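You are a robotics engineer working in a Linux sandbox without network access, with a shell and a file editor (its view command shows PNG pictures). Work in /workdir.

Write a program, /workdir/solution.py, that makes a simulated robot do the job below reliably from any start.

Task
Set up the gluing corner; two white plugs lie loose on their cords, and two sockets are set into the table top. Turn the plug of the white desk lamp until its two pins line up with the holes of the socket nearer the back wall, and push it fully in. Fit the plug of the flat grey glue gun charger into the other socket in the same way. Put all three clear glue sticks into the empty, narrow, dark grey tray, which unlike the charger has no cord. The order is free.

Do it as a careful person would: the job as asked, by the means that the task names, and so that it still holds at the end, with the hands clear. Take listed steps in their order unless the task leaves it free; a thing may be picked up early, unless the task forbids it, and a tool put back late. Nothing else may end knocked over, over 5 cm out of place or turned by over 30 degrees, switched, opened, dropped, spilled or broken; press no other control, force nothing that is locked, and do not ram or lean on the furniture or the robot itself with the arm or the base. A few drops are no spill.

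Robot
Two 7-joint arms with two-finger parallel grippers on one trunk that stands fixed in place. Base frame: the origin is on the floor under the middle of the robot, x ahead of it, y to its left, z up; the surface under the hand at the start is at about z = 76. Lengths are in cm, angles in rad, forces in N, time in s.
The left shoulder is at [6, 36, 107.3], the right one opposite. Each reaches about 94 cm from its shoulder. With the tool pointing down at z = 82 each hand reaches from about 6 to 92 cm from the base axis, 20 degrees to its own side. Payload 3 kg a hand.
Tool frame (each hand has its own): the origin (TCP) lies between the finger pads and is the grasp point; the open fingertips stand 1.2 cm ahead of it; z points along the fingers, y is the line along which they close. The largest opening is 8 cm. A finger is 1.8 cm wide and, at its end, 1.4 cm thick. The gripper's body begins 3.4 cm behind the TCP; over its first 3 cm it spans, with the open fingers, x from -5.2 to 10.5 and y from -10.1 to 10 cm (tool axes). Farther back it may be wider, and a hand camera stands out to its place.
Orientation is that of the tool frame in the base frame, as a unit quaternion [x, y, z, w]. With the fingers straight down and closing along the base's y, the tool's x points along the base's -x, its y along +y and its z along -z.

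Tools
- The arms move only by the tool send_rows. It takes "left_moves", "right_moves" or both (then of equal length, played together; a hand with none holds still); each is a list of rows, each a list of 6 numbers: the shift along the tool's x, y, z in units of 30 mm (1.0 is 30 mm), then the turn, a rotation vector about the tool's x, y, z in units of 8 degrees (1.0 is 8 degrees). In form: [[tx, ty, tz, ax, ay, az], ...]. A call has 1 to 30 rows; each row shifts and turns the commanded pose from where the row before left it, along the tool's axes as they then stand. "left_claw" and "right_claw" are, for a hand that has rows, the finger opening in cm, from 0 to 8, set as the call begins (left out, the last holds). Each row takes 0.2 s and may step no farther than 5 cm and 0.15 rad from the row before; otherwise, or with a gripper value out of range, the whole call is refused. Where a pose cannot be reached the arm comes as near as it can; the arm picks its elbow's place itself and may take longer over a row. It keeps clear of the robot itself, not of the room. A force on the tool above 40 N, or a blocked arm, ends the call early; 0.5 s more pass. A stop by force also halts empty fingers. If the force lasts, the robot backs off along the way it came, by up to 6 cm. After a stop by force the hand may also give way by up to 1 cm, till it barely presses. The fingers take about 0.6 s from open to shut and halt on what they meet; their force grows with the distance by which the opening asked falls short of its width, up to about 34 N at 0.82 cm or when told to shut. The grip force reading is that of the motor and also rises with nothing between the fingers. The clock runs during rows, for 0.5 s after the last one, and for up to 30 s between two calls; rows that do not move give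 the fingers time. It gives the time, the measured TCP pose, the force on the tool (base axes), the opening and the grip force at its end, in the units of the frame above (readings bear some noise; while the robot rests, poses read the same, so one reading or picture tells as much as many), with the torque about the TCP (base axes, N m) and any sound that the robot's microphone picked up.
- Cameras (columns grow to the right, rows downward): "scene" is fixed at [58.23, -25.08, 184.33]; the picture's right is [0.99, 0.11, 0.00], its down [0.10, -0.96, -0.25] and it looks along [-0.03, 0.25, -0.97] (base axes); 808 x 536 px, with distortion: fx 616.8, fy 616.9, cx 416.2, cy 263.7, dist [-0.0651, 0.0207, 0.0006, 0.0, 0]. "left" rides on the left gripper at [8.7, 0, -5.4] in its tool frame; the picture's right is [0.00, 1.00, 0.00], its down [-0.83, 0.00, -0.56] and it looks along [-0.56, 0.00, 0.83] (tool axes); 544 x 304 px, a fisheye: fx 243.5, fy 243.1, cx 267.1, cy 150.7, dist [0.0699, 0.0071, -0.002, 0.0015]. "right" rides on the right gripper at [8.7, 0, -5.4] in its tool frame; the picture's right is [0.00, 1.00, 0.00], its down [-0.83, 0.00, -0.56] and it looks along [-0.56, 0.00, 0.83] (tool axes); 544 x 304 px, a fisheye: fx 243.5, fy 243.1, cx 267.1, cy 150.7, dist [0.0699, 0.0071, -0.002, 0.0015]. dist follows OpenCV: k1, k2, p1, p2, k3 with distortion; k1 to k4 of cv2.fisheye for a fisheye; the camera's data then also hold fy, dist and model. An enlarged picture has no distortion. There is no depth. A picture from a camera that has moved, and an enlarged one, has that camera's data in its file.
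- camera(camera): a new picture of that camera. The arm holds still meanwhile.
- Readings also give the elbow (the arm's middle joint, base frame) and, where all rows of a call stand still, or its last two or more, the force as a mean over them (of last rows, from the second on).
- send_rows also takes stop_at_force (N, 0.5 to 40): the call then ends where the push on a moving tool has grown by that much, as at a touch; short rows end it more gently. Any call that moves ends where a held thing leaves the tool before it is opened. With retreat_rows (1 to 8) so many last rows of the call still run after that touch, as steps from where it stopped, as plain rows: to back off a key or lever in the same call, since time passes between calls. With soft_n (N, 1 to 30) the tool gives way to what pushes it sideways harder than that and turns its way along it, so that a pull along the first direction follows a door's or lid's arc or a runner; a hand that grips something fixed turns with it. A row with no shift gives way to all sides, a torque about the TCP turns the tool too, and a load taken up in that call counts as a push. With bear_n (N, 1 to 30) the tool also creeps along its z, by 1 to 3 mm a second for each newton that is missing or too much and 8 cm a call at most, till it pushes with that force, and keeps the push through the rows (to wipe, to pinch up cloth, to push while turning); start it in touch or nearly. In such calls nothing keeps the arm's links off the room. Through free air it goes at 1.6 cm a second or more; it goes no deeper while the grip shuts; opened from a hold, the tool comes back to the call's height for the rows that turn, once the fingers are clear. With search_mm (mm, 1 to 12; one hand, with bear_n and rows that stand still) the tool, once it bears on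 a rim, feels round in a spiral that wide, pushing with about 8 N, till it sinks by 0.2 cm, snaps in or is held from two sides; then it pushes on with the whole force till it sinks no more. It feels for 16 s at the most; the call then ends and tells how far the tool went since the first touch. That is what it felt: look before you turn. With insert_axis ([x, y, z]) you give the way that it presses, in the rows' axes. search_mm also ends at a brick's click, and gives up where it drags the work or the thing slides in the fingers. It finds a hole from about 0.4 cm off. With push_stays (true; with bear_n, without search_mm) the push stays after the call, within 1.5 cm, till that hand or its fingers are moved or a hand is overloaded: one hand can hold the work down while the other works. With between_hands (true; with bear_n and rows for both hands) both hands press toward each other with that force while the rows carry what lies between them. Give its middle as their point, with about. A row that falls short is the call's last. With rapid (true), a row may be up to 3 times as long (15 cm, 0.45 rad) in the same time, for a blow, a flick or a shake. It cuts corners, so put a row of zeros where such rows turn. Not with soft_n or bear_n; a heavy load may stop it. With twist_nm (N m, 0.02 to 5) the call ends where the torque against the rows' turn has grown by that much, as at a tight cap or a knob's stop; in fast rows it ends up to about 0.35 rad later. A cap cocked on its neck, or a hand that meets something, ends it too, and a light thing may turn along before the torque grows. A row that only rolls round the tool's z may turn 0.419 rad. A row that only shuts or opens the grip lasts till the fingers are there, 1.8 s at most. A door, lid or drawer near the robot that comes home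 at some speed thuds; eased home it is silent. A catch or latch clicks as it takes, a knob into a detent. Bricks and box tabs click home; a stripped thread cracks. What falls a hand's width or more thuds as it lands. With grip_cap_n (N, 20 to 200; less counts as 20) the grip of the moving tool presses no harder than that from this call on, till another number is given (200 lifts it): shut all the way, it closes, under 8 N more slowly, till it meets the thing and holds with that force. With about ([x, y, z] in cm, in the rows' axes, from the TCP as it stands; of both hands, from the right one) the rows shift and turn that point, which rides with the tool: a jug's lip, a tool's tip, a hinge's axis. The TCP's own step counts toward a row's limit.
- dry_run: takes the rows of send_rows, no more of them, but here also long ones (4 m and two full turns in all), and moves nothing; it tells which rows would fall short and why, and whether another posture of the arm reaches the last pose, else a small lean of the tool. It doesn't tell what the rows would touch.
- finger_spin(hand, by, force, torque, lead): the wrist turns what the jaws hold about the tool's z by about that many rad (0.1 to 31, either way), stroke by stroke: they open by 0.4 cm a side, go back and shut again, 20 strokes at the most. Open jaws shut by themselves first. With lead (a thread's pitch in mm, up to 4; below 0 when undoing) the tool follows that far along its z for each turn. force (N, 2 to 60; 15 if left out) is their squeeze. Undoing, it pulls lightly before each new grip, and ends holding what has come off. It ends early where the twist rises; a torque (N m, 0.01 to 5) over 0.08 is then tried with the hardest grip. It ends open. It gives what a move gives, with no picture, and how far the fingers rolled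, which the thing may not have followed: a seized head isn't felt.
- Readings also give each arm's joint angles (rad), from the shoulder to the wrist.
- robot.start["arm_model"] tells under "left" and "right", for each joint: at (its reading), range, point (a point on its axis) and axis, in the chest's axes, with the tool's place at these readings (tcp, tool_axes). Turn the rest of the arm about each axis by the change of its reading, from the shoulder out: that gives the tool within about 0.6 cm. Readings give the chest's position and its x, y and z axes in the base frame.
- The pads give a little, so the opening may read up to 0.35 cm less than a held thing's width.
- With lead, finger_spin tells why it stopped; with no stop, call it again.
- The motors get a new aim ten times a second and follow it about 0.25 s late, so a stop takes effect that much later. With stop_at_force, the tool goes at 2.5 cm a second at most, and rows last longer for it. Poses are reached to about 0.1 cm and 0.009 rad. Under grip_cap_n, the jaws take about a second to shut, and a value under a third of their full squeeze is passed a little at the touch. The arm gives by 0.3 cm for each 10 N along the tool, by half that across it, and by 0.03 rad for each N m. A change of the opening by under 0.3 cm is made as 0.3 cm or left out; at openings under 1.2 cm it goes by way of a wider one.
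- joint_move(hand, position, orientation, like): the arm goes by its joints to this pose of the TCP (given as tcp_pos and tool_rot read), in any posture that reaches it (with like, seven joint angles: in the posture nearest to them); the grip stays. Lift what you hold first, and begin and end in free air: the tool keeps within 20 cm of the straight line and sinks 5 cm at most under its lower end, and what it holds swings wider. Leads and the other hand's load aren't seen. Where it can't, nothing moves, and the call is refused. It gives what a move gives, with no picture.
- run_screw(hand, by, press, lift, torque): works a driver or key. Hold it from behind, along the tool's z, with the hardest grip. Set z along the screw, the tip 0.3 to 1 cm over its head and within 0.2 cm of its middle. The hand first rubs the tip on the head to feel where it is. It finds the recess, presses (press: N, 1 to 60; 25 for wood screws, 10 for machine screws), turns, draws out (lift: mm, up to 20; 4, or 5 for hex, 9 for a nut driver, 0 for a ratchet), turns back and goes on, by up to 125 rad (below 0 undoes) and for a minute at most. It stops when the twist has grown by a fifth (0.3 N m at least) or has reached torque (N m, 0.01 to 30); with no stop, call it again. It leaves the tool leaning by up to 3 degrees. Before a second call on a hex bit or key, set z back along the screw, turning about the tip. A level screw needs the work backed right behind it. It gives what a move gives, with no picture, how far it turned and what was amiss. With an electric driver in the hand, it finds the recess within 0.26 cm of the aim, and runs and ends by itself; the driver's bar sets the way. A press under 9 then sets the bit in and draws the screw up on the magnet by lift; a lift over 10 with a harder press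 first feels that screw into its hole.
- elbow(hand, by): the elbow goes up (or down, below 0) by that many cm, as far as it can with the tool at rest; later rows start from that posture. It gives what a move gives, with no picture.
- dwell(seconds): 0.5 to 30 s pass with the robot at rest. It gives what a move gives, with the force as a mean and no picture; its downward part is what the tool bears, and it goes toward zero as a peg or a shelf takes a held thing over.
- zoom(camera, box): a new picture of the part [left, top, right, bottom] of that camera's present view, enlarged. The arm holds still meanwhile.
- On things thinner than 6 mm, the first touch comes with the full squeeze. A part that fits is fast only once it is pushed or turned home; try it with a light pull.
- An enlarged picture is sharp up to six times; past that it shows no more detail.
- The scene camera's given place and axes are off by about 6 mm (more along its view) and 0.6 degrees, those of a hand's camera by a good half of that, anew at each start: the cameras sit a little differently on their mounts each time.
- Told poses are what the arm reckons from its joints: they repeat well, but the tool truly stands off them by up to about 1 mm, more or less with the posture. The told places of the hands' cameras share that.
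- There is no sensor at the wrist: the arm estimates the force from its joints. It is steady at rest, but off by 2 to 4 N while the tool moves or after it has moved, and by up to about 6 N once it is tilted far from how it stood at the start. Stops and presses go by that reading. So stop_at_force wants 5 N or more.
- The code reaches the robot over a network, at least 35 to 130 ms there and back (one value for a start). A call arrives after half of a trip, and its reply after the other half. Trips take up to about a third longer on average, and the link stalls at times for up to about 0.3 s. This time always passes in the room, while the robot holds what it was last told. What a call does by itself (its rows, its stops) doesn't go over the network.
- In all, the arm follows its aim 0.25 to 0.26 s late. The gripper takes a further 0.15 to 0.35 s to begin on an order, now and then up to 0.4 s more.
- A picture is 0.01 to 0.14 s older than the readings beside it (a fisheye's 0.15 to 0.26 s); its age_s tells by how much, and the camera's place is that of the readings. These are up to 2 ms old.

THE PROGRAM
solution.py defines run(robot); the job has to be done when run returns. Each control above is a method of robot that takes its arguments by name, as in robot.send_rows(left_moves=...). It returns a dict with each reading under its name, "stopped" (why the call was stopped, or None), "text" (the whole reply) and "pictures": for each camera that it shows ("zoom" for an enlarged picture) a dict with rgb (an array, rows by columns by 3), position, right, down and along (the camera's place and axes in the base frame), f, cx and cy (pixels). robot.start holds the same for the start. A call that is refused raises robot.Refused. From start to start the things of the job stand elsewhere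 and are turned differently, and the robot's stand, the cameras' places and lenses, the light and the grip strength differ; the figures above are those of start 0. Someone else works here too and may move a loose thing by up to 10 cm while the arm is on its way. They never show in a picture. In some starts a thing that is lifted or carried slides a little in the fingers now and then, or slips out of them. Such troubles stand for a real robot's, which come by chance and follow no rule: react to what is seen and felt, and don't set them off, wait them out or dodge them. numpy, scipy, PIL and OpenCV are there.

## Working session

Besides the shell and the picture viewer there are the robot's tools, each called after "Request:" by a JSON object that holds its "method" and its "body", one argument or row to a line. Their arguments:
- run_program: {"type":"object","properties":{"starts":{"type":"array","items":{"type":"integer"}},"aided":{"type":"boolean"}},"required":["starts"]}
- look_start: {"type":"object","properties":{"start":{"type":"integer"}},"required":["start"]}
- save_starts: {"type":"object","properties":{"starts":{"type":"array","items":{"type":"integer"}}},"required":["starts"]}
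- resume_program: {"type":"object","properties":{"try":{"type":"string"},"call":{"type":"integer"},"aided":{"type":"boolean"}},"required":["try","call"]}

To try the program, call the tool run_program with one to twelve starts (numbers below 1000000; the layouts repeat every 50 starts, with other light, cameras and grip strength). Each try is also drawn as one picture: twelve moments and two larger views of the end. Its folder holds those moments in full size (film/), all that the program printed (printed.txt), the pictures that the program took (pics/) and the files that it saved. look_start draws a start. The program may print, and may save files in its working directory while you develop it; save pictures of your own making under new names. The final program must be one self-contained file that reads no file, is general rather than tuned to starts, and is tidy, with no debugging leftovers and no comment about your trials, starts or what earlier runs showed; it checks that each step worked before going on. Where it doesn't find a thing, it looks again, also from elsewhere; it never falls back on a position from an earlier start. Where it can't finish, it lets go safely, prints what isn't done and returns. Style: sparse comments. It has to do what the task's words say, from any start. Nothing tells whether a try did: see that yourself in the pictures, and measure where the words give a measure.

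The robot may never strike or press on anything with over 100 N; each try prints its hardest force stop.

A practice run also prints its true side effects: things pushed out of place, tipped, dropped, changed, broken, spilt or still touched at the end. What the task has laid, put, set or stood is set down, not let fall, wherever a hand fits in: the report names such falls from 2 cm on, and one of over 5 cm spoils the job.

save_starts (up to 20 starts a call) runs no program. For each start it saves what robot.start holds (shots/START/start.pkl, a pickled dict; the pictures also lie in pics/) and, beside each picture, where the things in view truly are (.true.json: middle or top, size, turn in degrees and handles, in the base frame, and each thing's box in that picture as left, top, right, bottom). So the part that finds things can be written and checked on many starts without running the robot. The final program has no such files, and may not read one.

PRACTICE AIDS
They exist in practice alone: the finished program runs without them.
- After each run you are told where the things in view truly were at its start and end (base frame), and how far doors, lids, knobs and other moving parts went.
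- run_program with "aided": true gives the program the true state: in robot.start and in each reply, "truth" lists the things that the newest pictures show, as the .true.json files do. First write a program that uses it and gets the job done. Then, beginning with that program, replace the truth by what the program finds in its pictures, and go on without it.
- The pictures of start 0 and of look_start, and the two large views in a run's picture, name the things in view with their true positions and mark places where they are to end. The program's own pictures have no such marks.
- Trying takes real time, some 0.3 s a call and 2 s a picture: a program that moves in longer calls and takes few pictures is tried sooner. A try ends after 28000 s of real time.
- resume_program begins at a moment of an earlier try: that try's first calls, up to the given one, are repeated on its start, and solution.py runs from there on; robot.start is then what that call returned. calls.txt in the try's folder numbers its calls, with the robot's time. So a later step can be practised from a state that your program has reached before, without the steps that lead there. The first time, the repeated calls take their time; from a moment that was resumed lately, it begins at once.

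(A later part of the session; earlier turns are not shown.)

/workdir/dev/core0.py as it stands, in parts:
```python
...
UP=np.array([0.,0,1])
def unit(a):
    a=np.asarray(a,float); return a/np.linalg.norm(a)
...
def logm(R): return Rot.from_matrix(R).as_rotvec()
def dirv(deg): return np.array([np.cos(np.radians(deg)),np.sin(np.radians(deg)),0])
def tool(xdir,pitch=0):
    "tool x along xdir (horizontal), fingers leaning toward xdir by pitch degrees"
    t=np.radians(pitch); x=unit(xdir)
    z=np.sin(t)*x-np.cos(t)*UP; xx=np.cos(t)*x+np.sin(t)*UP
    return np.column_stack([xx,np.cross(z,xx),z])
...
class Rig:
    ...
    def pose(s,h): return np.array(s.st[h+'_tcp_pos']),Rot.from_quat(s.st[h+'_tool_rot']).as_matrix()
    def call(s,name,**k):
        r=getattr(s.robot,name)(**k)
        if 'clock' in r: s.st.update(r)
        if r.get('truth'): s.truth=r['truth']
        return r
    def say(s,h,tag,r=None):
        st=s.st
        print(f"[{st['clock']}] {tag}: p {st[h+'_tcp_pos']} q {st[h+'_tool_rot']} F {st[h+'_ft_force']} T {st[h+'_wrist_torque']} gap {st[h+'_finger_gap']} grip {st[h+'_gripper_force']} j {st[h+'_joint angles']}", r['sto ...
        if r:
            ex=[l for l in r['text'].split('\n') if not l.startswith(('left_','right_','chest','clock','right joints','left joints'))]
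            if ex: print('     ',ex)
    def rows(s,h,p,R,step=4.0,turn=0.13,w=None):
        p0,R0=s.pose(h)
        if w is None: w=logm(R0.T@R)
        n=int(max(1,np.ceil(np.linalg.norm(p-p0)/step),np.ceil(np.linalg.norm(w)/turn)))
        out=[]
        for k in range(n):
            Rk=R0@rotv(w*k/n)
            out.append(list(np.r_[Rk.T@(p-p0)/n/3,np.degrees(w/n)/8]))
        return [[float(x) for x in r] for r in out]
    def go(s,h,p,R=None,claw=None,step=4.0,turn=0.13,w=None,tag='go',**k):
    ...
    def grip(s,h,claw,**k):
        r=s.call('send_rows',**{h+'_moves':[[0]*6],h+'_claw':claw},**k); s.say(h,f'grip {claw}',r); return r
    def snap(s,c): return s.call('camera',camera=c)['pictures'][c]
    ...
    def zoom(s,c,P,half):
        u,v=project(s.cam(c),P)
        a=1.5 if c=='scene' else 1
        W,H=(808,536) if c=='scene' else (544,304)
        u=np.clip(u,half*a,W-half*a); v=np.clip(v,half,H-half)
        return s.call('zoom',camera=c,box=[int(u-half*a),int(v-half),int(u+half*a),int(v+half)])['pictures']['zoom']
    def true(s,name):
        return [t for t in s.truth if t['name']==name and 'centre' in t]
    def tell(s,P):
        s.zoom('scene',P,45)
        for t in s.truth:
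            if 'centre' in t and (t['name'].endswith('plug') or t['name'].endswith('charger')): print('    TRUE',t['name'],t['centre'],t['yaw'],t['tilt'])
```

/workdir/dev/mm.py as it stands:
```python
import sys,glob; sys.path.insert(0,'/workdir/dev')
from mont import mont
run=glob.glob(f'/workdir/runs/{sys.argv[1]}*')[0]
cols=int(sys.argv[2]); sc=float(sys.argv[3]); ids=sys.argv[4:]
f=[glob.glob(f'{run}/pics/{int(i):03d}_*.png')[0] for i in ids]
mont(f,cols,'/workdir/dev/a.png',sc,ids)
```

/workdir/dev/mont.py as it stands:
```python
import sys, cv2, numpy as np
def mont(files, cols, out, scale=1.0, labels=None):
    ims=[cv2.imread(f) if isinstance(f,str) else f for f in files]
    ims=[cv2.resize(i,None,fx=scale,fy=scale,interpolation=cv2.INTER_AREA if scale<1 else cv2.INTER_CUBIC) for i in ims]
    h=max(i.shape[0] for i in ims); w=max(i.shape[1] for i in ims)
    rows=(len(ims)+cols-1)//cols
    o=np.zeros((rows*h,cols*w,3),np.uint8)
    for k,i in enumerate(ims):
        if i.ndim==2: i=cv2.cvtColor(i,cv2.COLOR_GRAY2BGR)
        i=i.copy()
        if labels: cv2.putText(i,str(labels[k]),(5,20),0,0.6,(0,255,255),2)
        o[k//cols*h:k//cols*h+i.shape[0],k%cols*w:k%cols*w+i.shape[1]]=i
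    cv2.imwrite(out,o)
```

View /workdir/dev/a.png

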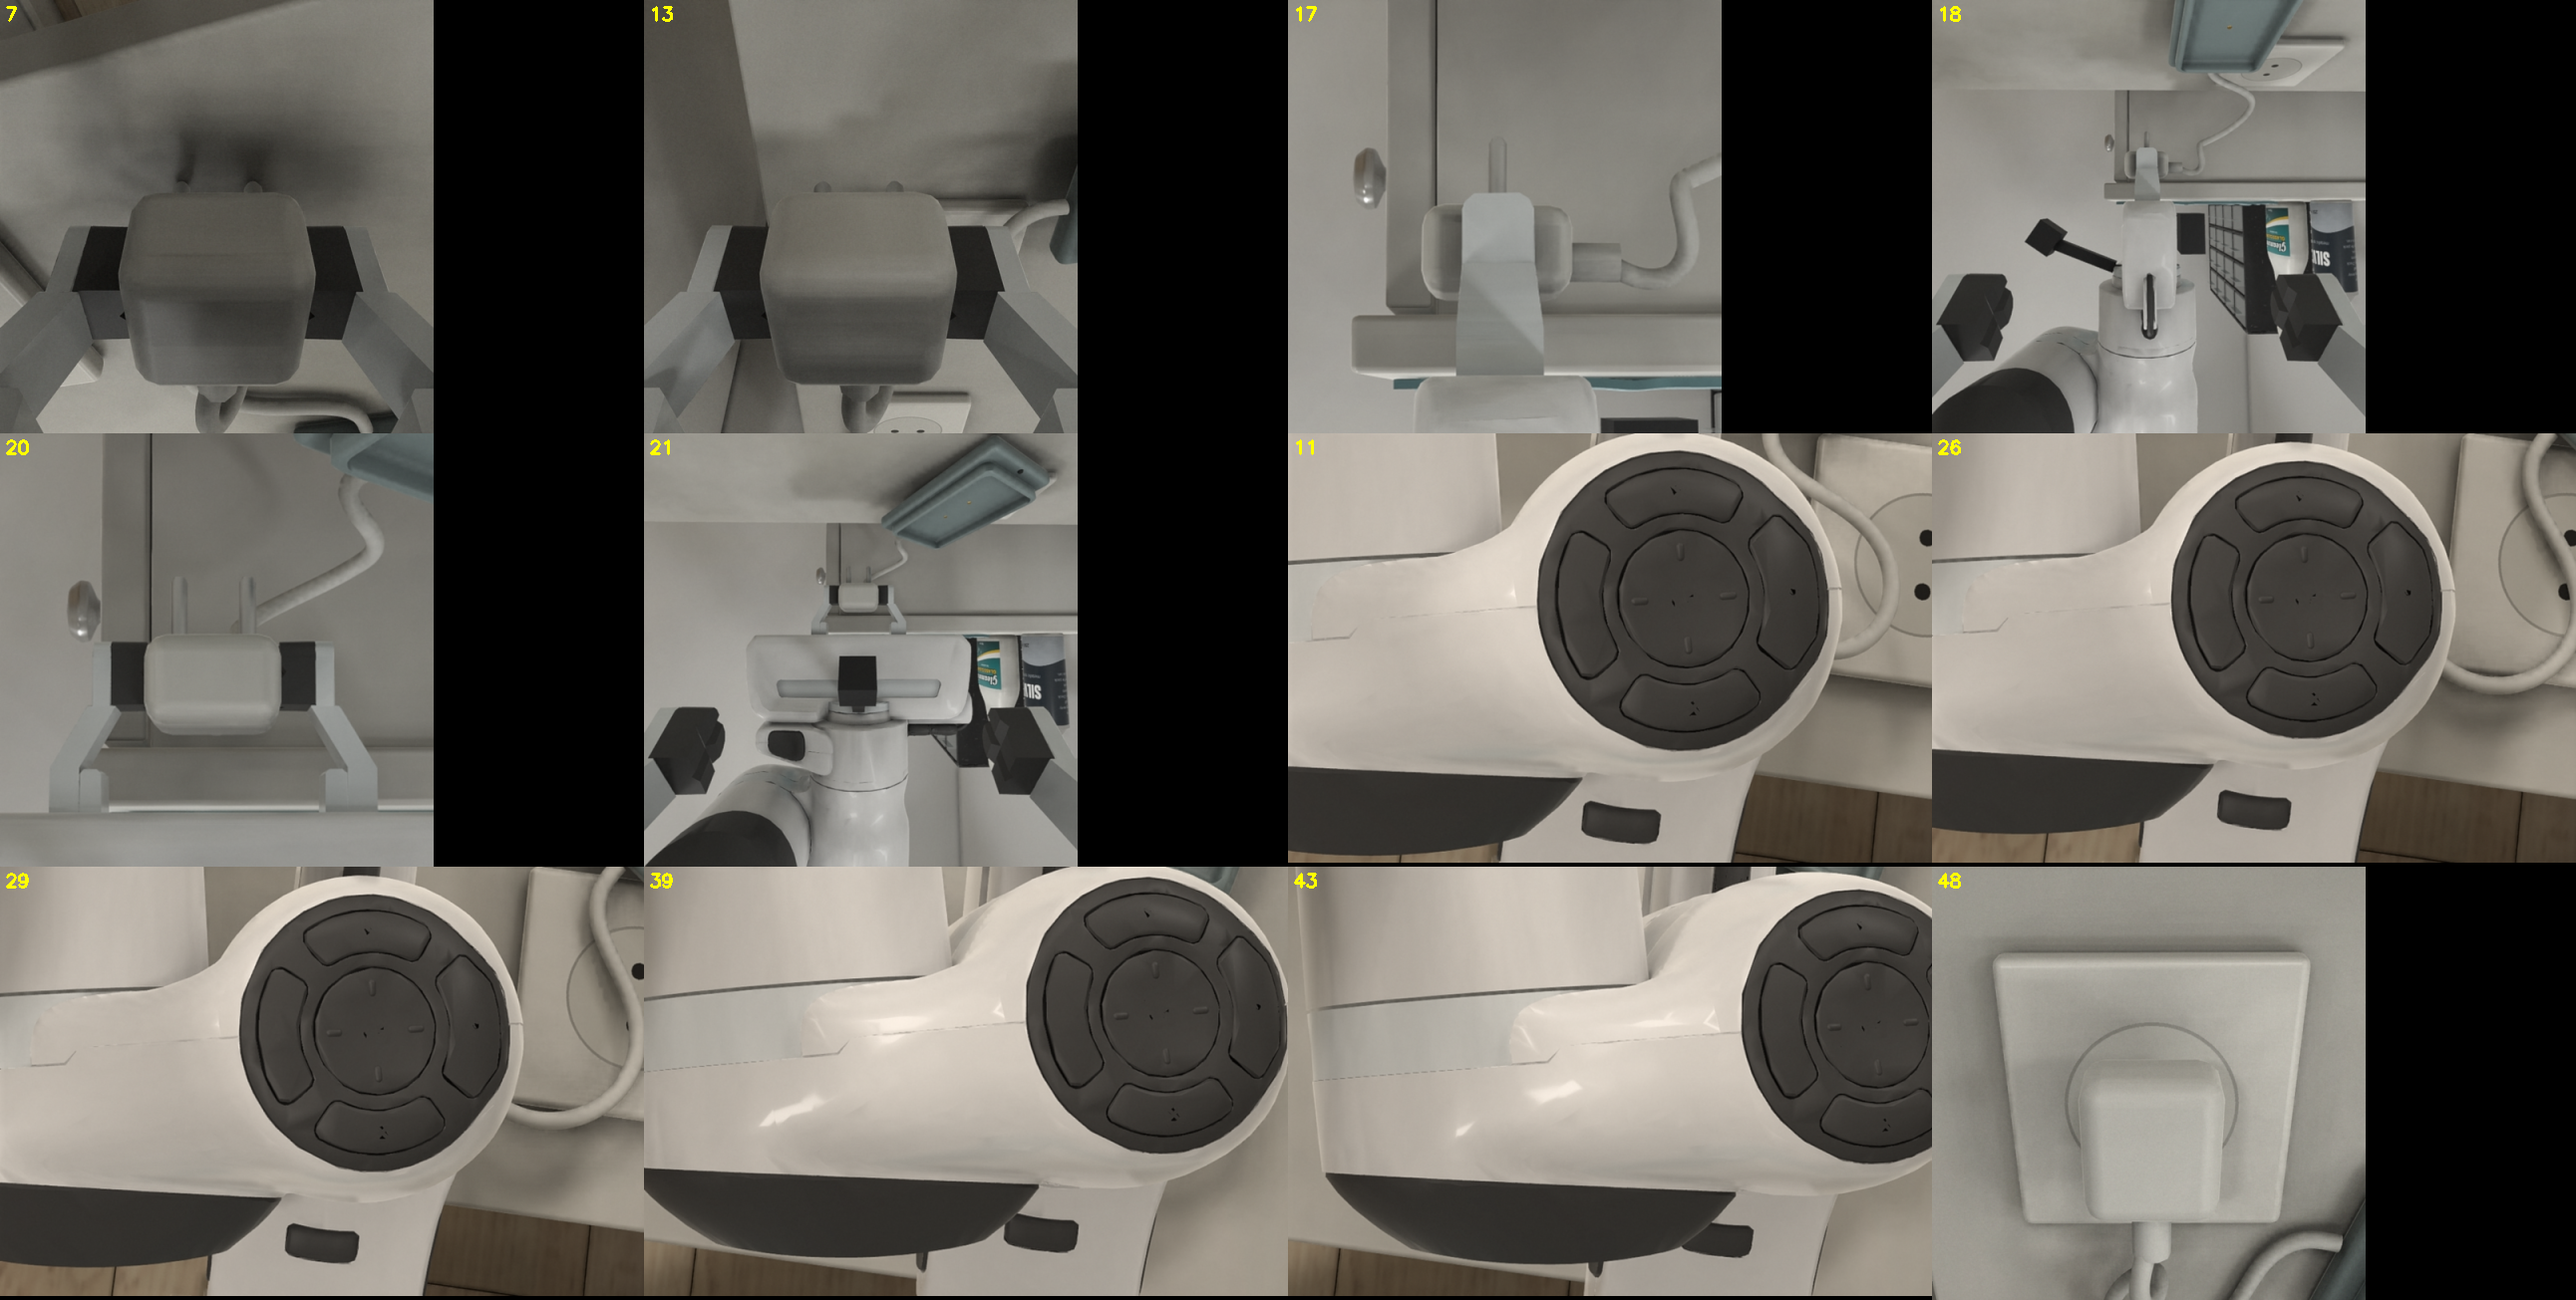

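```bash
cd /workdir; python3 - <<'E'
s=open('dev/core0.py').read()
a=s.index("        print(f\"[{st['clock']}]"); b=s.index("    def rows(")
s=s[:a]+'''        print(f"[{st['clock']}] {tag}: p {st[h+'_tcp_pos']} F {st.get(h+'_mean force') if r and h+'_mean force' in r else st[h+'_ft_force']} T {st[h+'_wrist_torque']} gap {st[h+'_finger_gap']}", (r['stopped'] or '')[:90] if r else '')
        if r:
            ex=[l[:150] for l in r['text'].split('\\n') if not l.startswith(('left_','right_','chest','clock','right joints','left joints','stopped in'))]
            if ex: print('     ',ex)
'''+s[b:]
s=s.replace("""        for t in s.truth:
            if 'centre' in t and (t['name'].endswith('plug') or t['name'].endswith('charger')): print('    TRUE',t['name'],t['centre'],t['yaw'],t['tilt'])""","""        print('    TRUE',[(t['name'][-12:],t['centre'],t['yaw'],t['tilt']) for t in s.truth if 'centre' in t and (t['name'].endswith('plug') or t['name'].endswith('charger'))])""")
open('dev/core0.py','w').write(s)
E
cat > dev/e2.py <<'E'
def run(robot):
    g=Rig(robot); h='right'
    pl=g.true('glue gun charger plug')[0]; c=np.array(pl['centre'])
    so=sorted(g.true('socket'),key=lambda t:t['centre'][0]); near=np.array(so[0]['centre']); far=np.array(so[1]['centre'])
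    u=unit(far-near); v=np.cross(UP,u)
    R=tool(dirv(pl['yaw']+90))
    g.go(h,[c[0],c[1],88],R,claw=6)
    g.go(h,[c[0],c[1],79.5],R)
    g.grip(h,0)
    g.go(h,[c[0],c[1],81.0],R)
    R=tool(-u)
    g.go(h,[near[0],near[1],81],R,step=1.5,turn=0.1)
    g.go(h,[near[0],near[1],81],R)
    g.tell(near)
    for off in (0.3*u,0.2*u,0.1*u,0.3*v,0.2*v,0.1*v):
        g.go(h,np.r_[near[:2],80.8]+off,R,tag='over')
        g.go(h,np.r_[near[:2],79.3]+off,R,step=0.1,stop_at_force=8,tag=f'touch {np.round(off,2)}')
        g.go(h,np.r_[near[:2],80.8]+off,R,tag='up')
    g.go(h,np.r_[near[:2],80.8],R,tag='over')
    for z in np.arange(80.4,77.6,-0.2):
        r=g.call('send_rows',right_moves=[[0,0,(0.4 if z>80.3 else 0.2)/3,0,0,0],[0]*6,[0]*6,[0]*6]); g.say(h,f'push {z:.1f}',r)
        if r['stopped']: break
    g.tell(near)
    g.zoom(h,near,100)
    g.grip(h,6)
    g.go(h,[near[0],near[1],90],R)
    g.tell(near); g.zoom(h,near,70)
E
cat dev/core0.py dev/e2.py > solution.py
```

```text
(no output)
```

Request:
{"method": "run_program", "body": {
  "starts": [0],
  "aided": true
}}

```text
start 0: the program ran to its end; ended at 63 s after 47 calls; force stops 0; side effects: none; picture: runs/006_start0/film.png
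truly, at the start (base frame, cm): glue gun charger plug middle [63.4, -22.7, 78.1], turned 162.0 degrees; socket middle [74.4, -19.5, 75.8], turned -92.0 degrees; craft lamp plug middle [73.6, 0.9, 77.8], turned -162.0 degrees; socket middle [93.9, -20.0, 75.8], turned -92.0 degrees; hot glue stick middle [43.5, 25.6, 76.3], turned -43.0 degrees; glue stick tray top [37.3, -0.1, 76.2], turned -163.0 degrees; hot glue stick middle [50.6, 6.0, 76.3], turned 138.0 degrees; hot glue stick middle [32.9, 17.2, 76.3], turned 34.0 degrees; silicone glue mat middle [59.2, 23.5, 76.1], turned -89.0 degrees; glue gun charger cord middle [65.2, -13.7, 77.2]; glue gun charger middle [61.9, -1.2, 77.0], turned -92.0 degrees; glue gun trigger middle [39.1, 47.1, 83.6], slid to -0.0 (shut 0.0, open 0.8); cordless glue gun middle [39.1, 45.2, 82.4], turned -92.0 degrees; glue stick tray middle [37.3, -0.1, 76.9], turned -163.0 degrees; lamp arm middle [86.4, 26.9, 117.2], turned to -60.0 degrees (shut -60.0, open 60.0); plain butterfly candle holder middle [88.6, 25.1, 81.4], turned -100.0 degrees
truly, at the end (base frame, cm): glue gun charger plug middle [74.4, -19.5, 77.2], turned 89.0 degrees; socket middle [74.4, -19.5, 75.8], turned -92.0 degrees; craft lamp plug middle [73.6, 0.9, 77.8], turned -162.0 degrees; socket middle [93.9, -20.0, 75.8], turned -92.0 degrees; hot glue stick middle [43.5, 25.6, 76.3], turned -43.0 degrees; glue stick tray top [37.3, -0.1, 76.2], turned -163.0 degrees; hot glue stick middle [50.6, 6.0, 76.3], turned 138.0 degrees; hot glue stick middle [32.9, 17.2, 76.3], turned 34.0 degrees; glue gun charger cord middle [80.2, -16.2, 76.9]; glue gun charger middle [72.8, -6.9, 77.0], turned -59.0 degrees; silicone glue mat middle [59.2, 23.5, 76.1],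 turned -89.0 degrees; craft lamp cord middle [81.4, 0.2, 76.8]; lamp key middle [86.7, 5.2, 78.0], slid to -0.0 (shut 0.0, open 0.2); silver spray paint middle [91.8, -43.0, 95.8], turned -92.0 degrees; craft lamp middle [91.5, 5.1, 95.9], turned -92.0 degrees; glue gun trigger middle [39.1, 47.1, 83.6], slid to -0.0 (shut 0.0, open 0.8)
truly, parts that move: glue gun trigger slides from 0 (shut) to 8 (open) mm: -0 at the start, -0 to -0 on the way, -0 at the end; lamp arm turns from -60 (shut) to 60 (open) degrees: -60 at the start, -60 to -60 on the way, -60 at the end; lamp key slides from 0 (shut) to 2 (open) mm: -0 at the start, -0 to -0 on the way, -0 at the end
19.34, 80.82] F [1.9, -0.3, -0.3] T [0.09, 0.3, 0.04] gap 3.6 
[36.0] touch [ 0.   0.1 -0. ] err [-0.08 -0.07  0.85] 0.3deg: p [74.32, -19.47, 80.15] F [1.6, 0.3, 1.7] T [-0.14, 0.27, 0.13] gap 3.6 stopped in row 11 (right hand): the force on the tool changed by as much as was asked; the
[36.8] up err [ 0.04  0.03 -0.05] 0.6deg: p [74.44, -19.37, 80.75] F [0.0, 0.7, -0.3] T [-0.04, 0.08, -0.03] gap 3.6 
[37.6] over err [0.01 0.09 0.09] 0.5deg: p [74.41, -19.41, 80.89] F [1.3, -0.1, -1.2] T [-0.02, 0.25, -0.04] gap 3.6 
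[39.0] push 80.4: p [74.43, -19.48, 80.46] F [-0.02, 0.63, 1.55] T [-0.1, 0.12, 0.18] gap 3.6 
[40.5] push 80.2: p [74.43, -19.48, 80.28] F [0.65, 0.92, 1.02] T [-0.1, 0.23, 0.21] gap 3.6 
[41.9] push 80.0: p [74.41, -19.46, 80.24] F [-0.32, 0.67, 4.89] T [-0.06, 0.39, 0.24] gap 3.6 
[43.4] push 79.8: p [74.31, -19.44, 79.89] F [-1.06, 0.14, 2.74] T [-0.04, 0.31, 0.24] gap 3.6 
[44.8] push 79.6: p [74.3, -19.46, 79.81] F [-1.9, 0.6, 3.52] T [-0.14, 0.36, 0.24] gap 3.6 
[46.2] push 79.4: p [74.33, -19.45, 79.7] F [-3.92, -0.86, 6.02] T [-0.02, 0.26, 0.2] gap 3.6 
[47.6] push 79.2: p [74.32, -19.47, 79.48] F [-3.97, -1.06, 6.07] T [0.0, 0.31, 0.17] gap 3.6 
[49.1] push 79.0: p [74.32, -19.47, 79.34] F [-3.8, -1.19, 6.15] T [0.06, 0.28, 0.16] gap 3.6 
[50.5] push 78.8: p [74.32, -19.45, 79.13] F [-2.89, -0.52, 6.08] T [-0.05, 0.44, 0.15] gap 3.6 
[52.0] push 78.6: p [74.32, -19.45, 79.09] F [-3.77, -1.21, 8.78] T [-0.01, 0.52, 0.15] gap 3.6 
[53.4] push 78.4: p [74.35, -19.45, 79.05] F [-5.05, -1.76, 11.67] T [0.01, 0.54, 0.15] gap 3.6 
[54.8] push 78.2: p [74.35, -19.45, 78.99] F [-6.76, -1.75, 14.04] T [0.01, 0.55, 0.16] gap 3.6 
[56.3] push 78.0: p [74.36, -19.45, 78.95] F [-8.26, -2.13, 16.72] T [-0.02, 0.57, 0.17] gap 3.6 
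[57.7] push 77.8: p [74.36, -19.47, 78.88] F [-9.72, -2.39, 19.3] T [-0.02, 0.58, 0.16] gap 3.6 
[59.1] push 77.6: p [74.37, -19.47, 78.5] F [-8.96, -3.89, 17.35] T [0.17, 0.41, 0.17] gap 3.6 
      ['heard: snap']
    TRUE [('charger plug', [74.4, -19.5, 77.2], 88.0, 1), ('ft lamp plug', [73.6, 0.9, 77.8], -162.0, 36), (' gun charger', [72.8, -6.9, 77.0], -59.0, 0)]
[61.3] grip 6: p [74.37, -19.48, 78.5] F [1.72, -1.77, 1.11] T [0.17, 0.26, 0.08] gap 6.0 
[62.5] go err [ 0.07  0.   -0.8 ] 0.4deg: p [74.47, -19.5, 89.2] F [0.5, -0.3, -0.2] T [0.0, 0.0, -0.05] gap 6.0 
    TRUE [('charger plug', [74.4, -19.5, 77.2], 89.0, 0), ('ft lamp plug', [73.6, 0.9, 77.8], -162.0, 36), (' gun charger', [72.8, -6.9, 77.0], -59.0, 0)]
```

```bash
cd /workdir; cut -c1-220 runs/006*/printed.txt | grep -v "\] over\|\] up"
```

```text
[2.6] go err [0.01 0.09 0.04] 0.5deg: p [63.41, -22.61, 88.04] F [0.9, -0.4, 1.6] T [0.0, 0.07, 0.05] gap 6.0 
[3.8] go err [ 0.  -0.1  0. ] 0.7deg: p [63.4, -22.8, 79.5] F [1.4, 0.6, 1.5] T [-0.02, 0.1, 0.0] gap 6.0 
[5.8] grip 0: p [63.31, -22.83, 79.46] F [1.39, 0.03, 1.43] T [-0.01, 0.18, -0.05] gap 3.6 
[6.7] go err [ 0.02 -0.01 -0.02] 0.3deg: p [63.42, -22.71, 80.98] F [1.1, -0.5, -0.2] T [0.05, 0.13, -0.06] gap 3.6 
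[9.9] go err [ 0.04  0.   -0.01] 0.5deg: p [74.44, -19.5, 80.99] F [0.2, -0.4, -1.7] T [-0.09, 0.03, 0.04] gap 3.6 
[10.8] go err [-0.01  0.08  0.  ] 0.5deg: p [74.39, -19.42, 81.0] F [-1.4, 0.1, 1.5] T [-0.06, -0.23, 0.08] gap 3.6 
    TRUE [('charger plug', [74.5, -19.5, 79.7], 89.0, 1), ('ft lamp plug', [73.6, 0.9, 77.8], -162.0, 36), (' gun charger', [72.8, -6.9, 77.0], -59.0, 0)]
[14.4] touch [ 0.3  -0.01  0.  ] err [ 0.04 -0.06  1.06] 0.3deg: p [74.74, -19.57, 80.36] F [1.0, -0.3, 0.7] T [0.04, 0.18, 0.22] gap 3.6 stopped in row 10 (right hand): the force on the tool changed by as much as was as
[18.8] touch [ 0.2  -0.01  0.  ] err [ 0.09 -0.03  1.06] 0.4deg: p [74.69, -19.54, 80.36] F [0.4, 0.1, -0.1] T [0.0, 0.08, 0.06] gap 3.6 stopped in row 11 (right hand): the force on the tool changed by as much as was ask
[23.0] touch [ 0.1 -0.   0. ] err [-0.13  0.03  0.91] 0.2deg: p [74.37, -19.47, 80.21] F [-0.9, -0.5, 1.2] T [0.14, 0.03, 0.08] gap 3.6 stopped in row 9 (right hand): the force on the tool changed by as much as was asked
[27.2] touch [ 0.01  0.3  -0.  ] err [-0.01 -0.08  1.04] 0.3deg: p [74.4, -19.28, 80.34] F [-0.2, 0.4, 0.9] T [-0.08, 0.11, 0.08] gap 3.6 stopped in row 9 (right hand): the force on the tool changed by as much as was ask
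[31.5] touch [ 0.01  0.2  -0.  ] err [-0.06 -0.07  0.97] 0.5deg: p [74.35, -19.37, 80.27] F [1.0, -2.1, -1.3] T [0.16, 0.23, 0.09] gap 3.6 stopped in row 10 (right hand): the force on the tool changed by as much as was a
[36.0] touch [ 0.   0.1 -0. ] err [-0.08 -0.07  0.85] 0.3deg: p [74.32, -19.47, 80.15] F [1.6, 0.3, 1.7] T [-0.14, 0.27, 0.13] gap 3.6 stopped in row 11 (right hand): the force on the tool changed by as much as was asked
[39.0] push 80.4: p [74.43, -19.48, 80.46] F [-0.02, 0.63, 1.55] T [-0.1, 0.12, 0.18] gap 3.6 
[40.5] push 80.2: p [74.43, -19.48, 80.28] F [0.65, 0.92, 1.02] T [-0.1, 0.23, 0.21] gap 3.6 
[41.9] push 80.0: p [74.41, -19.46, 80.24] F [-0.32, 0.67, 4.89] T [-0.06, 0.39, 0.24] gap 3.6 
[43.4] push 79.8: p [74.31, -19.44, 79.89] F [-1.06, 0.14, 2.74] T [-0.04, 0.31, 0.24] gap 3.6 
[44.8] push 79.6: p [74.3, -19.46, 79.81] F [-1.9, 0.6, 3.52] T [-0.14, 0.36, 0.24] gap 3.6 
[46.2] push 79.4: p [74.33, -19.45, 79.7] F [-3.92, -0.86, 6.02] T [-0.02, 0.26, 0.2] gap 3.6 
[47.6] push 79.2: p [74.32, -19.47, 79.48] F [-3.97, -1.06, 6.07] T [0.0, 0.31, 0.17] gap 3.6 
[49.1] push 79.0: p [74.32, -19.47, 79.34] F [-3.8, -1.19, 6.15] T [0.06, 0.28, 0.16] gap 3.6 
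[50.5] push 78.8: p [74.32, -19.45, 79.13] F [-2.89, -0.52, 6.08] T [-0.05, 0.44, 0.15] gap 3.6 
[52.0] push 78.6: p [74.32, -19.45, 79.09] F [-3.77, -1.21, 8.78] T [-0.01, 0.52, 0.15] gap 3.6 
[53.4] push 78.4: p [74.35, -19.45, 79.05] F [-5.05, -1.76, 11.67] T [0.01, 0.54, 0.15] gap 3.6 
[54.8] push 78.2: p [74.35, -19.45, 78.99] F [-6.76, -1.75, 14.04] T [0.01, 0.55, 0.16] gap 3.6 
[56.3] push 78.0: p [74.36, -19.45, 78.95] F [-8.26, -2.13, 16.72] T [-0.02, 0.57, 0.17] gap 3.6 
[57.7] push 77.8: p [74.36, -19.47, 78.88] F [-9.72, -2.39, 19.3] T [-0.02, 0.58, 0.16] gap 3.6 
[59.1] push 77.6: p [74.37, -19.47, 78.5] F [-8.96, -3.89, 17.35] T [0.17, 0.41, 0.17] gap 3.6 
      ['heard: snap']
    TRUE [('charger plug', [74.4, -19.5, 77.2], 88.0, 1), ('ft lamp plug', [73.6, 0.9, 77.8], -162.0, 36), (' gun charger', [72.8, -6.9, 77.0], -59.0, 0)]
[61.3] grip 6: p [74.37, -19.48, 78.5] F [1.72, -1.77, 1.11] T [0.17, 0.26, 0.08] gap 6.0 
[62.5] go err [ 0.07  0.   -0.8 ] 0.4deg: p [74.47, -19.5, 89.2] F [0.5, -0.3, -0.2] T [0.0, 0.0, -0.05] gap 6.0 
    TRUE [('charger plug', [74.4, -19.5, 77.2], 89.0, 0), ('ft lamp plug', [73.6, 0.9, 77.8], -162.0, 36), (' gun charger', [72.8, -6.9, 77.0], -59.0, 0)]
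```

```bash
cd /workdir; cat > dev/e3.py <<'E'
def run(robot):
    g=Rig(robot); h='right'
    so=sorted(g.true('socket'),key=lambda t:t['centre'][0]); near=np.array(so[0]['centre']); far=np.array(so[1]['centre'])
    u=unit(far-near); v=np.cross(UP,u)
    S=np.array([6,-36,107.3])
    def margin(p,R):
        z=R[:,2]; d=S-p+20.7*z; a=d@z; r=np.linalg.norm(d-a*z)
        return 71.94-np.hypot(a,r-8.8)
    log=[]
    def go(p,R,**k):
        r=g.go(h,p,R,**k); print('      j',g.st[h+'_joint angles'],'margin %.2f'%margin(p,R),'elbow',g.st[h+'_elbow'],g.st.get("right joints allow a turn about the tool's z of"))
        log.append((p,R,g.st[h+'_joint angles']))
    R0=g.pose(h)[1]
    R=tool(u)
    w=logm(R0.T@R)
    if w[2]>0: w=w-2*np.pi*unit(w)
    go(np.array([62,-20,98]),R,w=w,claw=0)
    R=tool(u,45)
    go(np.array([80,-20,92]),R)
    go(np.r_[far[:2],82]-6*u,R)
    for d in (-3,-2,-1,-0.5,0,0.5,1,1.5):
        go(np.r_[far[:2],80]+d*u,R,step=1)
    g.snap(h); g.zoom(h,far,80); g.snap('scene')
    g.go('left',[80,8,92],tool(dirv(100),-50),claw=8)
    g.snap('left'); g.zoom('left',far-10*u+[0,0,8],140)
    g.go('left',[53,21,98],tool([-1,0,0]))
    go(np.r_[far[:2],80]-2.5*u,R)
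    r=g.call('send_rows',right_moves=[[0]*6]*10,bear_n=25,insert_axis=[float(x) for x in R.T@-UP]); g.say(h,'bear',r); print(g.st[h+'_tool_rot'],g.st[h+'_joint angles'])
    go(np.r_[far[:2],82]-2.5*u,R)
    go(np.r_[far[:2],80]-1*u,R)
    for k in range(6):
        d=R.T@(-UP*(1.6 if k==0 else 0.3))/3
        r=g.call('send_rows',right_moves=[[float(x) for x in d]+[0,0,0]]+[[0]*6]*3); g.say(h,'push',r); print(g.st[h+'_tool_rot'],g.st[h+'_joint angles'])
        if r['stopped']: break
    pickle.dump(log,open('log.pkl','wb'))
E
cat dev/core0.py dev/e3.py > solution.py
```

```text
(no output)
```

Request:
{"method": "run_program", "body": {
  "starts": [0],
  "aided": true
}}

```text
start 0: the program ran to its end; ended at 38 s after 28 calls; force stops 1, the hardest at 40 N; side effects: none; picture: runs/007_start0/film.png
truly, at the start (base frame, cm): glue gun charger plug middle [63.4, -22.7, 78.1], turned 162.0 degrees; socket middle [74.4, -19.5, 75.8], turned -92.0 degrees; craft lamp plug middle [73.6, 0.9, 77.8], turned -162.0 degrees; socket middle [93.9, -20.0, 75.8], turned -92.0 degrees; hot glue stick middle [43.5, 25.6, 76.3], turned -43.0 degrees; glue stick tray top [37.3, -0.1, 76.2], turned -163.0 degrees; hot glue stick middle [50.6, 6.0, 76.3], turned 138.0 degrees; hot glue stick middle [32.9, 17.2, 76.3], turned 34.0 degrees; silicone glue mat middle [59.2, 23.5, 76.1], turned -89.0 degrees; glue gun charger cord middle [65.2, -13.7, 77.2]; glue gun charger middle [61.9, -1.2, 77.0], turned -92.0 degrees; glue gun trigger middle [39.1, 47.1, 83.6], slid to -0.0 (shut 0.0, open 0.8); cordless glue gun middle [39.1, 45.2, 82.4], turned -92.0 degrees; glue stick tray middle [37.3, -0.1, 76.9], turned -163.0 degrees; lamp arm middle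 [86.4, 26.9, 117.2], turned to -60.0 degrees (shut -60.0, open 60.0); plain butterfly candle holder middle [88.6, 25.1, 81.4], turned -100.0 degrees
truly, at the end (base frame, cm): glue gun charger plug middle [63.4, -22.7, 78.1], turned 162.0 degrees; socket middle [74.4, -19.5, 75.8], turned -92.0 degrees; craft lamp plug middle [73.6, 0.9, 77.8], turned -162.0 degrees; socket middle [93.9, -20.0, 75.8], turned -92.0 degrees; hot glue stick middle [43.5, 25.6, 76.3], turned -43.0 degrees; glue stick tray top [37.3, -0.1, 76.2], turned -163.0 degrees; hot glue stick middle [50.6, 6.0, 76.3], turned 138.0 degrees; hot glue stick middle [32.9, 17.2, 76.3], turned 34.0 degrees; silicone glue mat middle [59.2, 23.5, 76.1], turned -89.0 degrees; craft lamp cord middle [81.4, 0.2, 76.8]; craft lamp middle [91.5, 5.1, 95.9], turned -92.0 degrees; lamp key middle [86.7, 5.2, 78.0], slid to -0.0 (shut 0.0, open 0.2); glue gun charger cord middle [65.2, -13.7, 77.2]; silver spray paint middle [91.8, -43.0, 95.8], turned -92.0 degrees; glue gun charger middle [61.9, -1.2, 77.0], turned -92.0 degrees; glue stick tray middle [37.3, -0.1, 76.9], turned -163.0 degrees
truly, parts that move: glue gun trigger slides from 0 (shut) to 8 (open) mm: -0 at the start, -0 to -0 on the way, -0 at the end; lamp arm turns from -60 (shut) to 60 (open) degrees: -60 at the start, -60 to -60 on the way, -60 at the end; lamp key slides from 0 (shut) to 2 (open) mm: -0 at the start, -0 to -0 on the way, -0 at the end; spray paint button slides from 0 (shut) to 2 (open) mm: -0 at the start, -0 to -0 on the way, -0 at the end
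02] F [0.5, 0.1, 0.4] T [0.13, -0.16, -0.19] gap 8.0 
[25.9] go err [ 0.01 -0.05  0.02] 0.2deg: p [91.41, -19.99, 80.02] F [2.1, 2.1, -2.8] T [-0.11, 0.05, -0.05] gap 0.0 
      j [0.312, 1.271, -0.244, 1.058, -0.237, 0.072, -2.552] margin 3.16 elbow [37.58, -27.89, 109.0] [5.411, -1.396]
[27.3] bear: p [91.41, -20.01, 78.41] F [2.16, 2.85, -1.23] T [-0.1, -0.02, 0.01] gap 0.0 stopped in row 5 (right hand): the force on the tool passed its limit at 40 N (the reading
      ['stops so far: 1, the hardest at 40 N']
[0.924, -0.013, 0.382, 0.004] [0.307, 1.316, -0.244, 1.012, -0.239, 0.073, -2.543]
[28.2] go err [-0.06  0.07 -0.09] 0.2deg: p [91.34, -19.87, 81.91] F [2.2, 2.4, -2.8] T [-0.24, 0.05, -0.06] gap 0.0 
      ['stops so far: 1, the hardest at 40 N']
      j [0.312, 1.215, -0.232, 1.107, -0.26, 0.08, -2.548] margin 3.67 elbow [37.4, -27.89, 110.8] [5.411, -1.396]
[29.1] go err [ 0.06 -0.04  0.04] 0.2deg: p [92.96, -20.01, 80.04] F [0.9, 1.9, -4.2] T [-0.16, -0.15, -0.06] gap 0.0 
      ['stops so far: 1, the hardest at 40 N']
      j [0.269, 1.346, -0.194, 0.897, -0.251, 0.155, -2.58] margin 1.75 elbow [37.93, -28.89, 106.51] [5.236, -1.396]
[30.6] push: p [92.96, -19.96, 78.52] F [1.18, 2.07, -3.12] T [-0.14, -0.09, -0.11] gap 0.0 
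      ['stops so far: 1, the hardest at 40 N']
[0.924, -0.013, 0.382, 0.004] [0.264, 1.398, -0.195, 0.84, -0.251, 0.159, -2.574]
[32.0] push: p [92.98, -19.95, 78.43] F [1.26, 1.64, 1.32] T [-0.19, 0.15, -0.02] gap 0.0 
      ['stops so far: 1, the hardest at 40 N']
[0.924, -0.013, 0.383, 0.004] [0.264, 1.405, -0.195, 0.831, -0.251, 0.159, -2.573]
[33.4] push: p [92.98, -19.94, 78.43] F [-2.77, 1.52, 6.04] T [-0.2, 0.19, -0.02] gap 0.0 
      ['stops so far: 1, the hardest at 40 N']
[0.923, -0.013, 0.383, 0.003] [0.262, 1.407, -0.195, 0.829, -0.253, 0.157, -2.573]
[34.9] push: p [92.98, -19.94, 78.42] F [-6.15, 0.52, 10.52] T [-0.22, 0.23, -0.05] gap 0.0 
      ['stops so far: 1, the hardest at 40 N']
[0.923, -0.013, 0.384, 0.003] [0.262, 1.408, -0.195, 0.827, -0.253, 0.157, -2.571]
[36.3] push: p [92.98, -19.94, 78.42] F [-9.77, -0.59, 14.99] T [-0.25, 0.28, -0.05] gap 0.0 
      ['stops so far: 1, the hardest at 40 N']
[0.923, -0.013, 0.385, 0.003] [0.264, 1.41, -0.197, 0.824, -0.253, 0.155, -2.569]
[37.8] push: p [92.97, -19.94, 78.42] F [-13.63, -1.63, 19.64] T [-0.27, 0.31, -0.06] gap 0.0 
      ['stops so far: 1, the hardest at 40 N']
[0.922, -0.013, 0.386, 0.004] [0.264, 1.412, -0.197, 0.822, -0.255, 0.155, -2.567]
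```

```bash
cd /workdir; cut -c1-260 runs/007*/printed.txt | head -36; ls runs/007*/pics/*.png | xargs -n1 basename | tr '\n' ' '
```

```text
[5.4] go err [ 0.    0.05 -0.01] 0.3deg: p [62.0, -19.95, 97.99] F [-0.2, 1.2, 1.4] T [-0.12, -0.03, -0.05] gap 0.0 
      j [0.157, 0.206, 0.126, 2.049, -0.031, 0.888, -2.819] margin 21.20 elbow [20.09, -32.69, 136.6] [5.061, -0.873]
[7.6] go err [-0.01 -0.09  0.05] 0.0deg: p [79.99, -20.09, 92.05] F [0.0, 1.8, -2.4] T [-0.23, 0.01, 0.0] gap 0.0 
      j [0.559, 0.703, -0.459, 1.822, -0.513, -0.105, -2.269] margin 16.44 elbow [30.09, -25.3, 126.61] [5.934, -1.92]
[9.0] go err [-0.   -0.05  0.01] 0.2deg: p [87.9, -19.9, 82.01] F [0.1, 2.5, -3.8] T [-0.15, -0.17, -0.21] gap 0.0 
      j [0.354, 1.096, -0.288, 1.328, -0.483, -0.023, -2.304] margin 6.98 elbow [36.6, -27.21, 114.7] [5.585, -1.745]
[10.5] go err [ 0.09 -0.02 -0.02] 0.2deg: p [90.99, -19.94, 79.98] F [0.1, 2.6, -1.1] T [-0.32, 0.01, -0.13] gap 0.0 
      j [0.267, 1.248, -0.19, 1.07, -0.469, 0.079, -2.381] margin 3.63 elbow [37.79, -28.91, 109.59] [5.411, -1.571]
[11.7] go err [-0.01 -0.01 -0.01] 0.3deg: p [91.89, -19.96, 79.99] F [1.3, 2.0, -2.9] T [-0.16, -0.04, -0.04] gap 0.0 
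      j [0.237, 1.288, -0.145, 0.99, -0.464, 0.117, -2.429] margin 2.69 elbow [37.99, -29.51, 108.29] [5.411, -1.396]
[12.7] go err [-0.03  0.01 -0.04] 0.2deg: p [92.87, -19.96, 79.96] F [0.5, 2.8, -4.3] T [-0.38, -0.29, -0.03] gap 0.0 
      j [0.22, 1.34, -0.117, 0.885, -0.45, 0.171, -2.461] margin 1.75 elbow [38.1, -29.79, 106.52] [5.236, -1.396]
[13.5] go err [0.04 0.05 0.1 ] 0.1deg: p [93.44, -19.94, 80.1] F [1.6, 2.4, -1.7] T [-0.27, 0.01, -0.08] gap 0.0 
      j [0.208, 1.375, -0.096, 0.817, -0.442, 0.202, -2.489] margin 1.28 elbow [38.08, -30.12, 105.41] [5.236, -1.222]
[14.4] go err [-0.11 -0.01 -0.08] 0.1deg: p [93.79, -20.01, 79.92] F [0.5, 3.5, -4.1] T [-0.31, -0.04, -0.13] gap 0.0 
      j [0.197, 1.415, -0.077, 0.749, -0.431, 0.232, -2.515] margin 0.81 elbow [38.01, -30.2, 104.1] [5.236, -1.222]
[15.2] go err [ 0.07 -0.04  0.01] 0.3deg: p [94.47, -20.05, 80.01] F [1.8, 2.4, -3.1] T [-0.3, 0.07, -0.15] gap 0.0 
      j [0.182, 1.485, -0.037, 0.618, -0.408, 0.291, -2.583] margin 0.34 elbow [37.7, -30.51, 101.79] [5.061, -1.047]
[16.3] go err [-0.13  0.04  0.06] 0.2deg: p [94.77, -19.99, 80.06] F [1.4, 0.8, -3.1] T [-0.07, -0.03, 0.06] gap 0.0 
      j [0.222, 1.581, -0.154, 0.456, -0.185, 0.349, -2.681] margin -0.13 elbow [37.0, -30.31, 98.84] [0.175, 0.0]
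[17.2] go err [-0.64  0.01  0.02] 0.2deg: p [94.76, -20.03, 80.02] F [1.3, 0.9, -3.4] T [-0.08, -0.04, 0.07] gap 0.0 
      ['right hand out of reach, approached as far as the arm can: row 1 (row 1: the arm is stretched; short by 0.8 cm and 0.0 rad)']
      j [0.222, 1.581, -0.154, 0.456, -0.187, 0.351, -2.679] margin -0.61 elbow [37.0, -30.31, 98.84] [4.887, -1.047]
[21.0] go err [-0.03  0.03 -0.05] 0.3deg: p [79.97, 8.03, 91.95] F [0.4, 0.6, -1.4] T [-0.01, 0.04, -0.15] gap 8.0 
[24.6] go err [-0.05 -0.01  0.02] 0.5deg: p [52.95, 20.99, 98.02] F [0.5, 0.1, 0.4] T [0.13, -0.16, -0.19] gap 8.0 
[25.9] go err [ 0.01 -0.05  0.02] 0.2deg: p [91.41, -19.99, 80.02] F [2.1, 2.1, -2.8] T [-0.11, 0.05, -0.05] gap 0.0 
      j [0.312, 1.271, -0.244, 1.058, -0.237, 0.072, -2.552] margin 3.16 elbow [37.58, -27.89, 109.0] [5.411, -1.396]
[27.3] bear: p [91.41, -20.01, 78.41] F [2.16, 2.85, -1.23] T [-0.1, -0.02, 0.01] gap 0.0 stopped in row 5 (right hand): the force on the tool passed its limit at 40 N (the reading
      ['stops so far: 1, the hardest at 40 N']
[0.924, -0.013, 0.382, 0.004] [0.307, 1.316, -0.244, 1.012, -0.239, 0.073, -2.543]
[28.2] go err [-0.06  0.07 -0.09] 0.2deg: p [91.34, -19.87, 81.91] F [2.2, 2.4, -2.8] T [-0.24, 0.05, -0.06] gap 0.0 
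      ['stops so far: 1, the hardest at 40 N']
      j [0.312, 1.215, -0.232, 1.107, -0.26, 0.08, -2.548] margin 3.67 elbow [37.4, -27.89, 110.8] [5.411, -1.396]
[29.1] go err [ 0.06 -0.04  0.04] 0.2deg: p [92.96, -20.01, 80.04] F [0.9, 1.9, -4.2] T [-0.16, -0.15, -0.06] gap 0.0 
      ['stops so far: 1, the hardest at 40 N']
      j [0.269, 1.346, -0.194, 0.897, -0.251, 0.155, -2.58] margin 1.75 elbow [37.93, -28.89, 106.51] [5.236, -1.396]
000_left.png 000_right.png 000_scene.png 015_right.png 016_zoom.png 017_scene.png 019_left.png 020_zoom.png 
```

```bash
cd /workdir; python3 dev/mm.py 007 3 0.75 15 16 17 19 20
```

```text
(no output)
```

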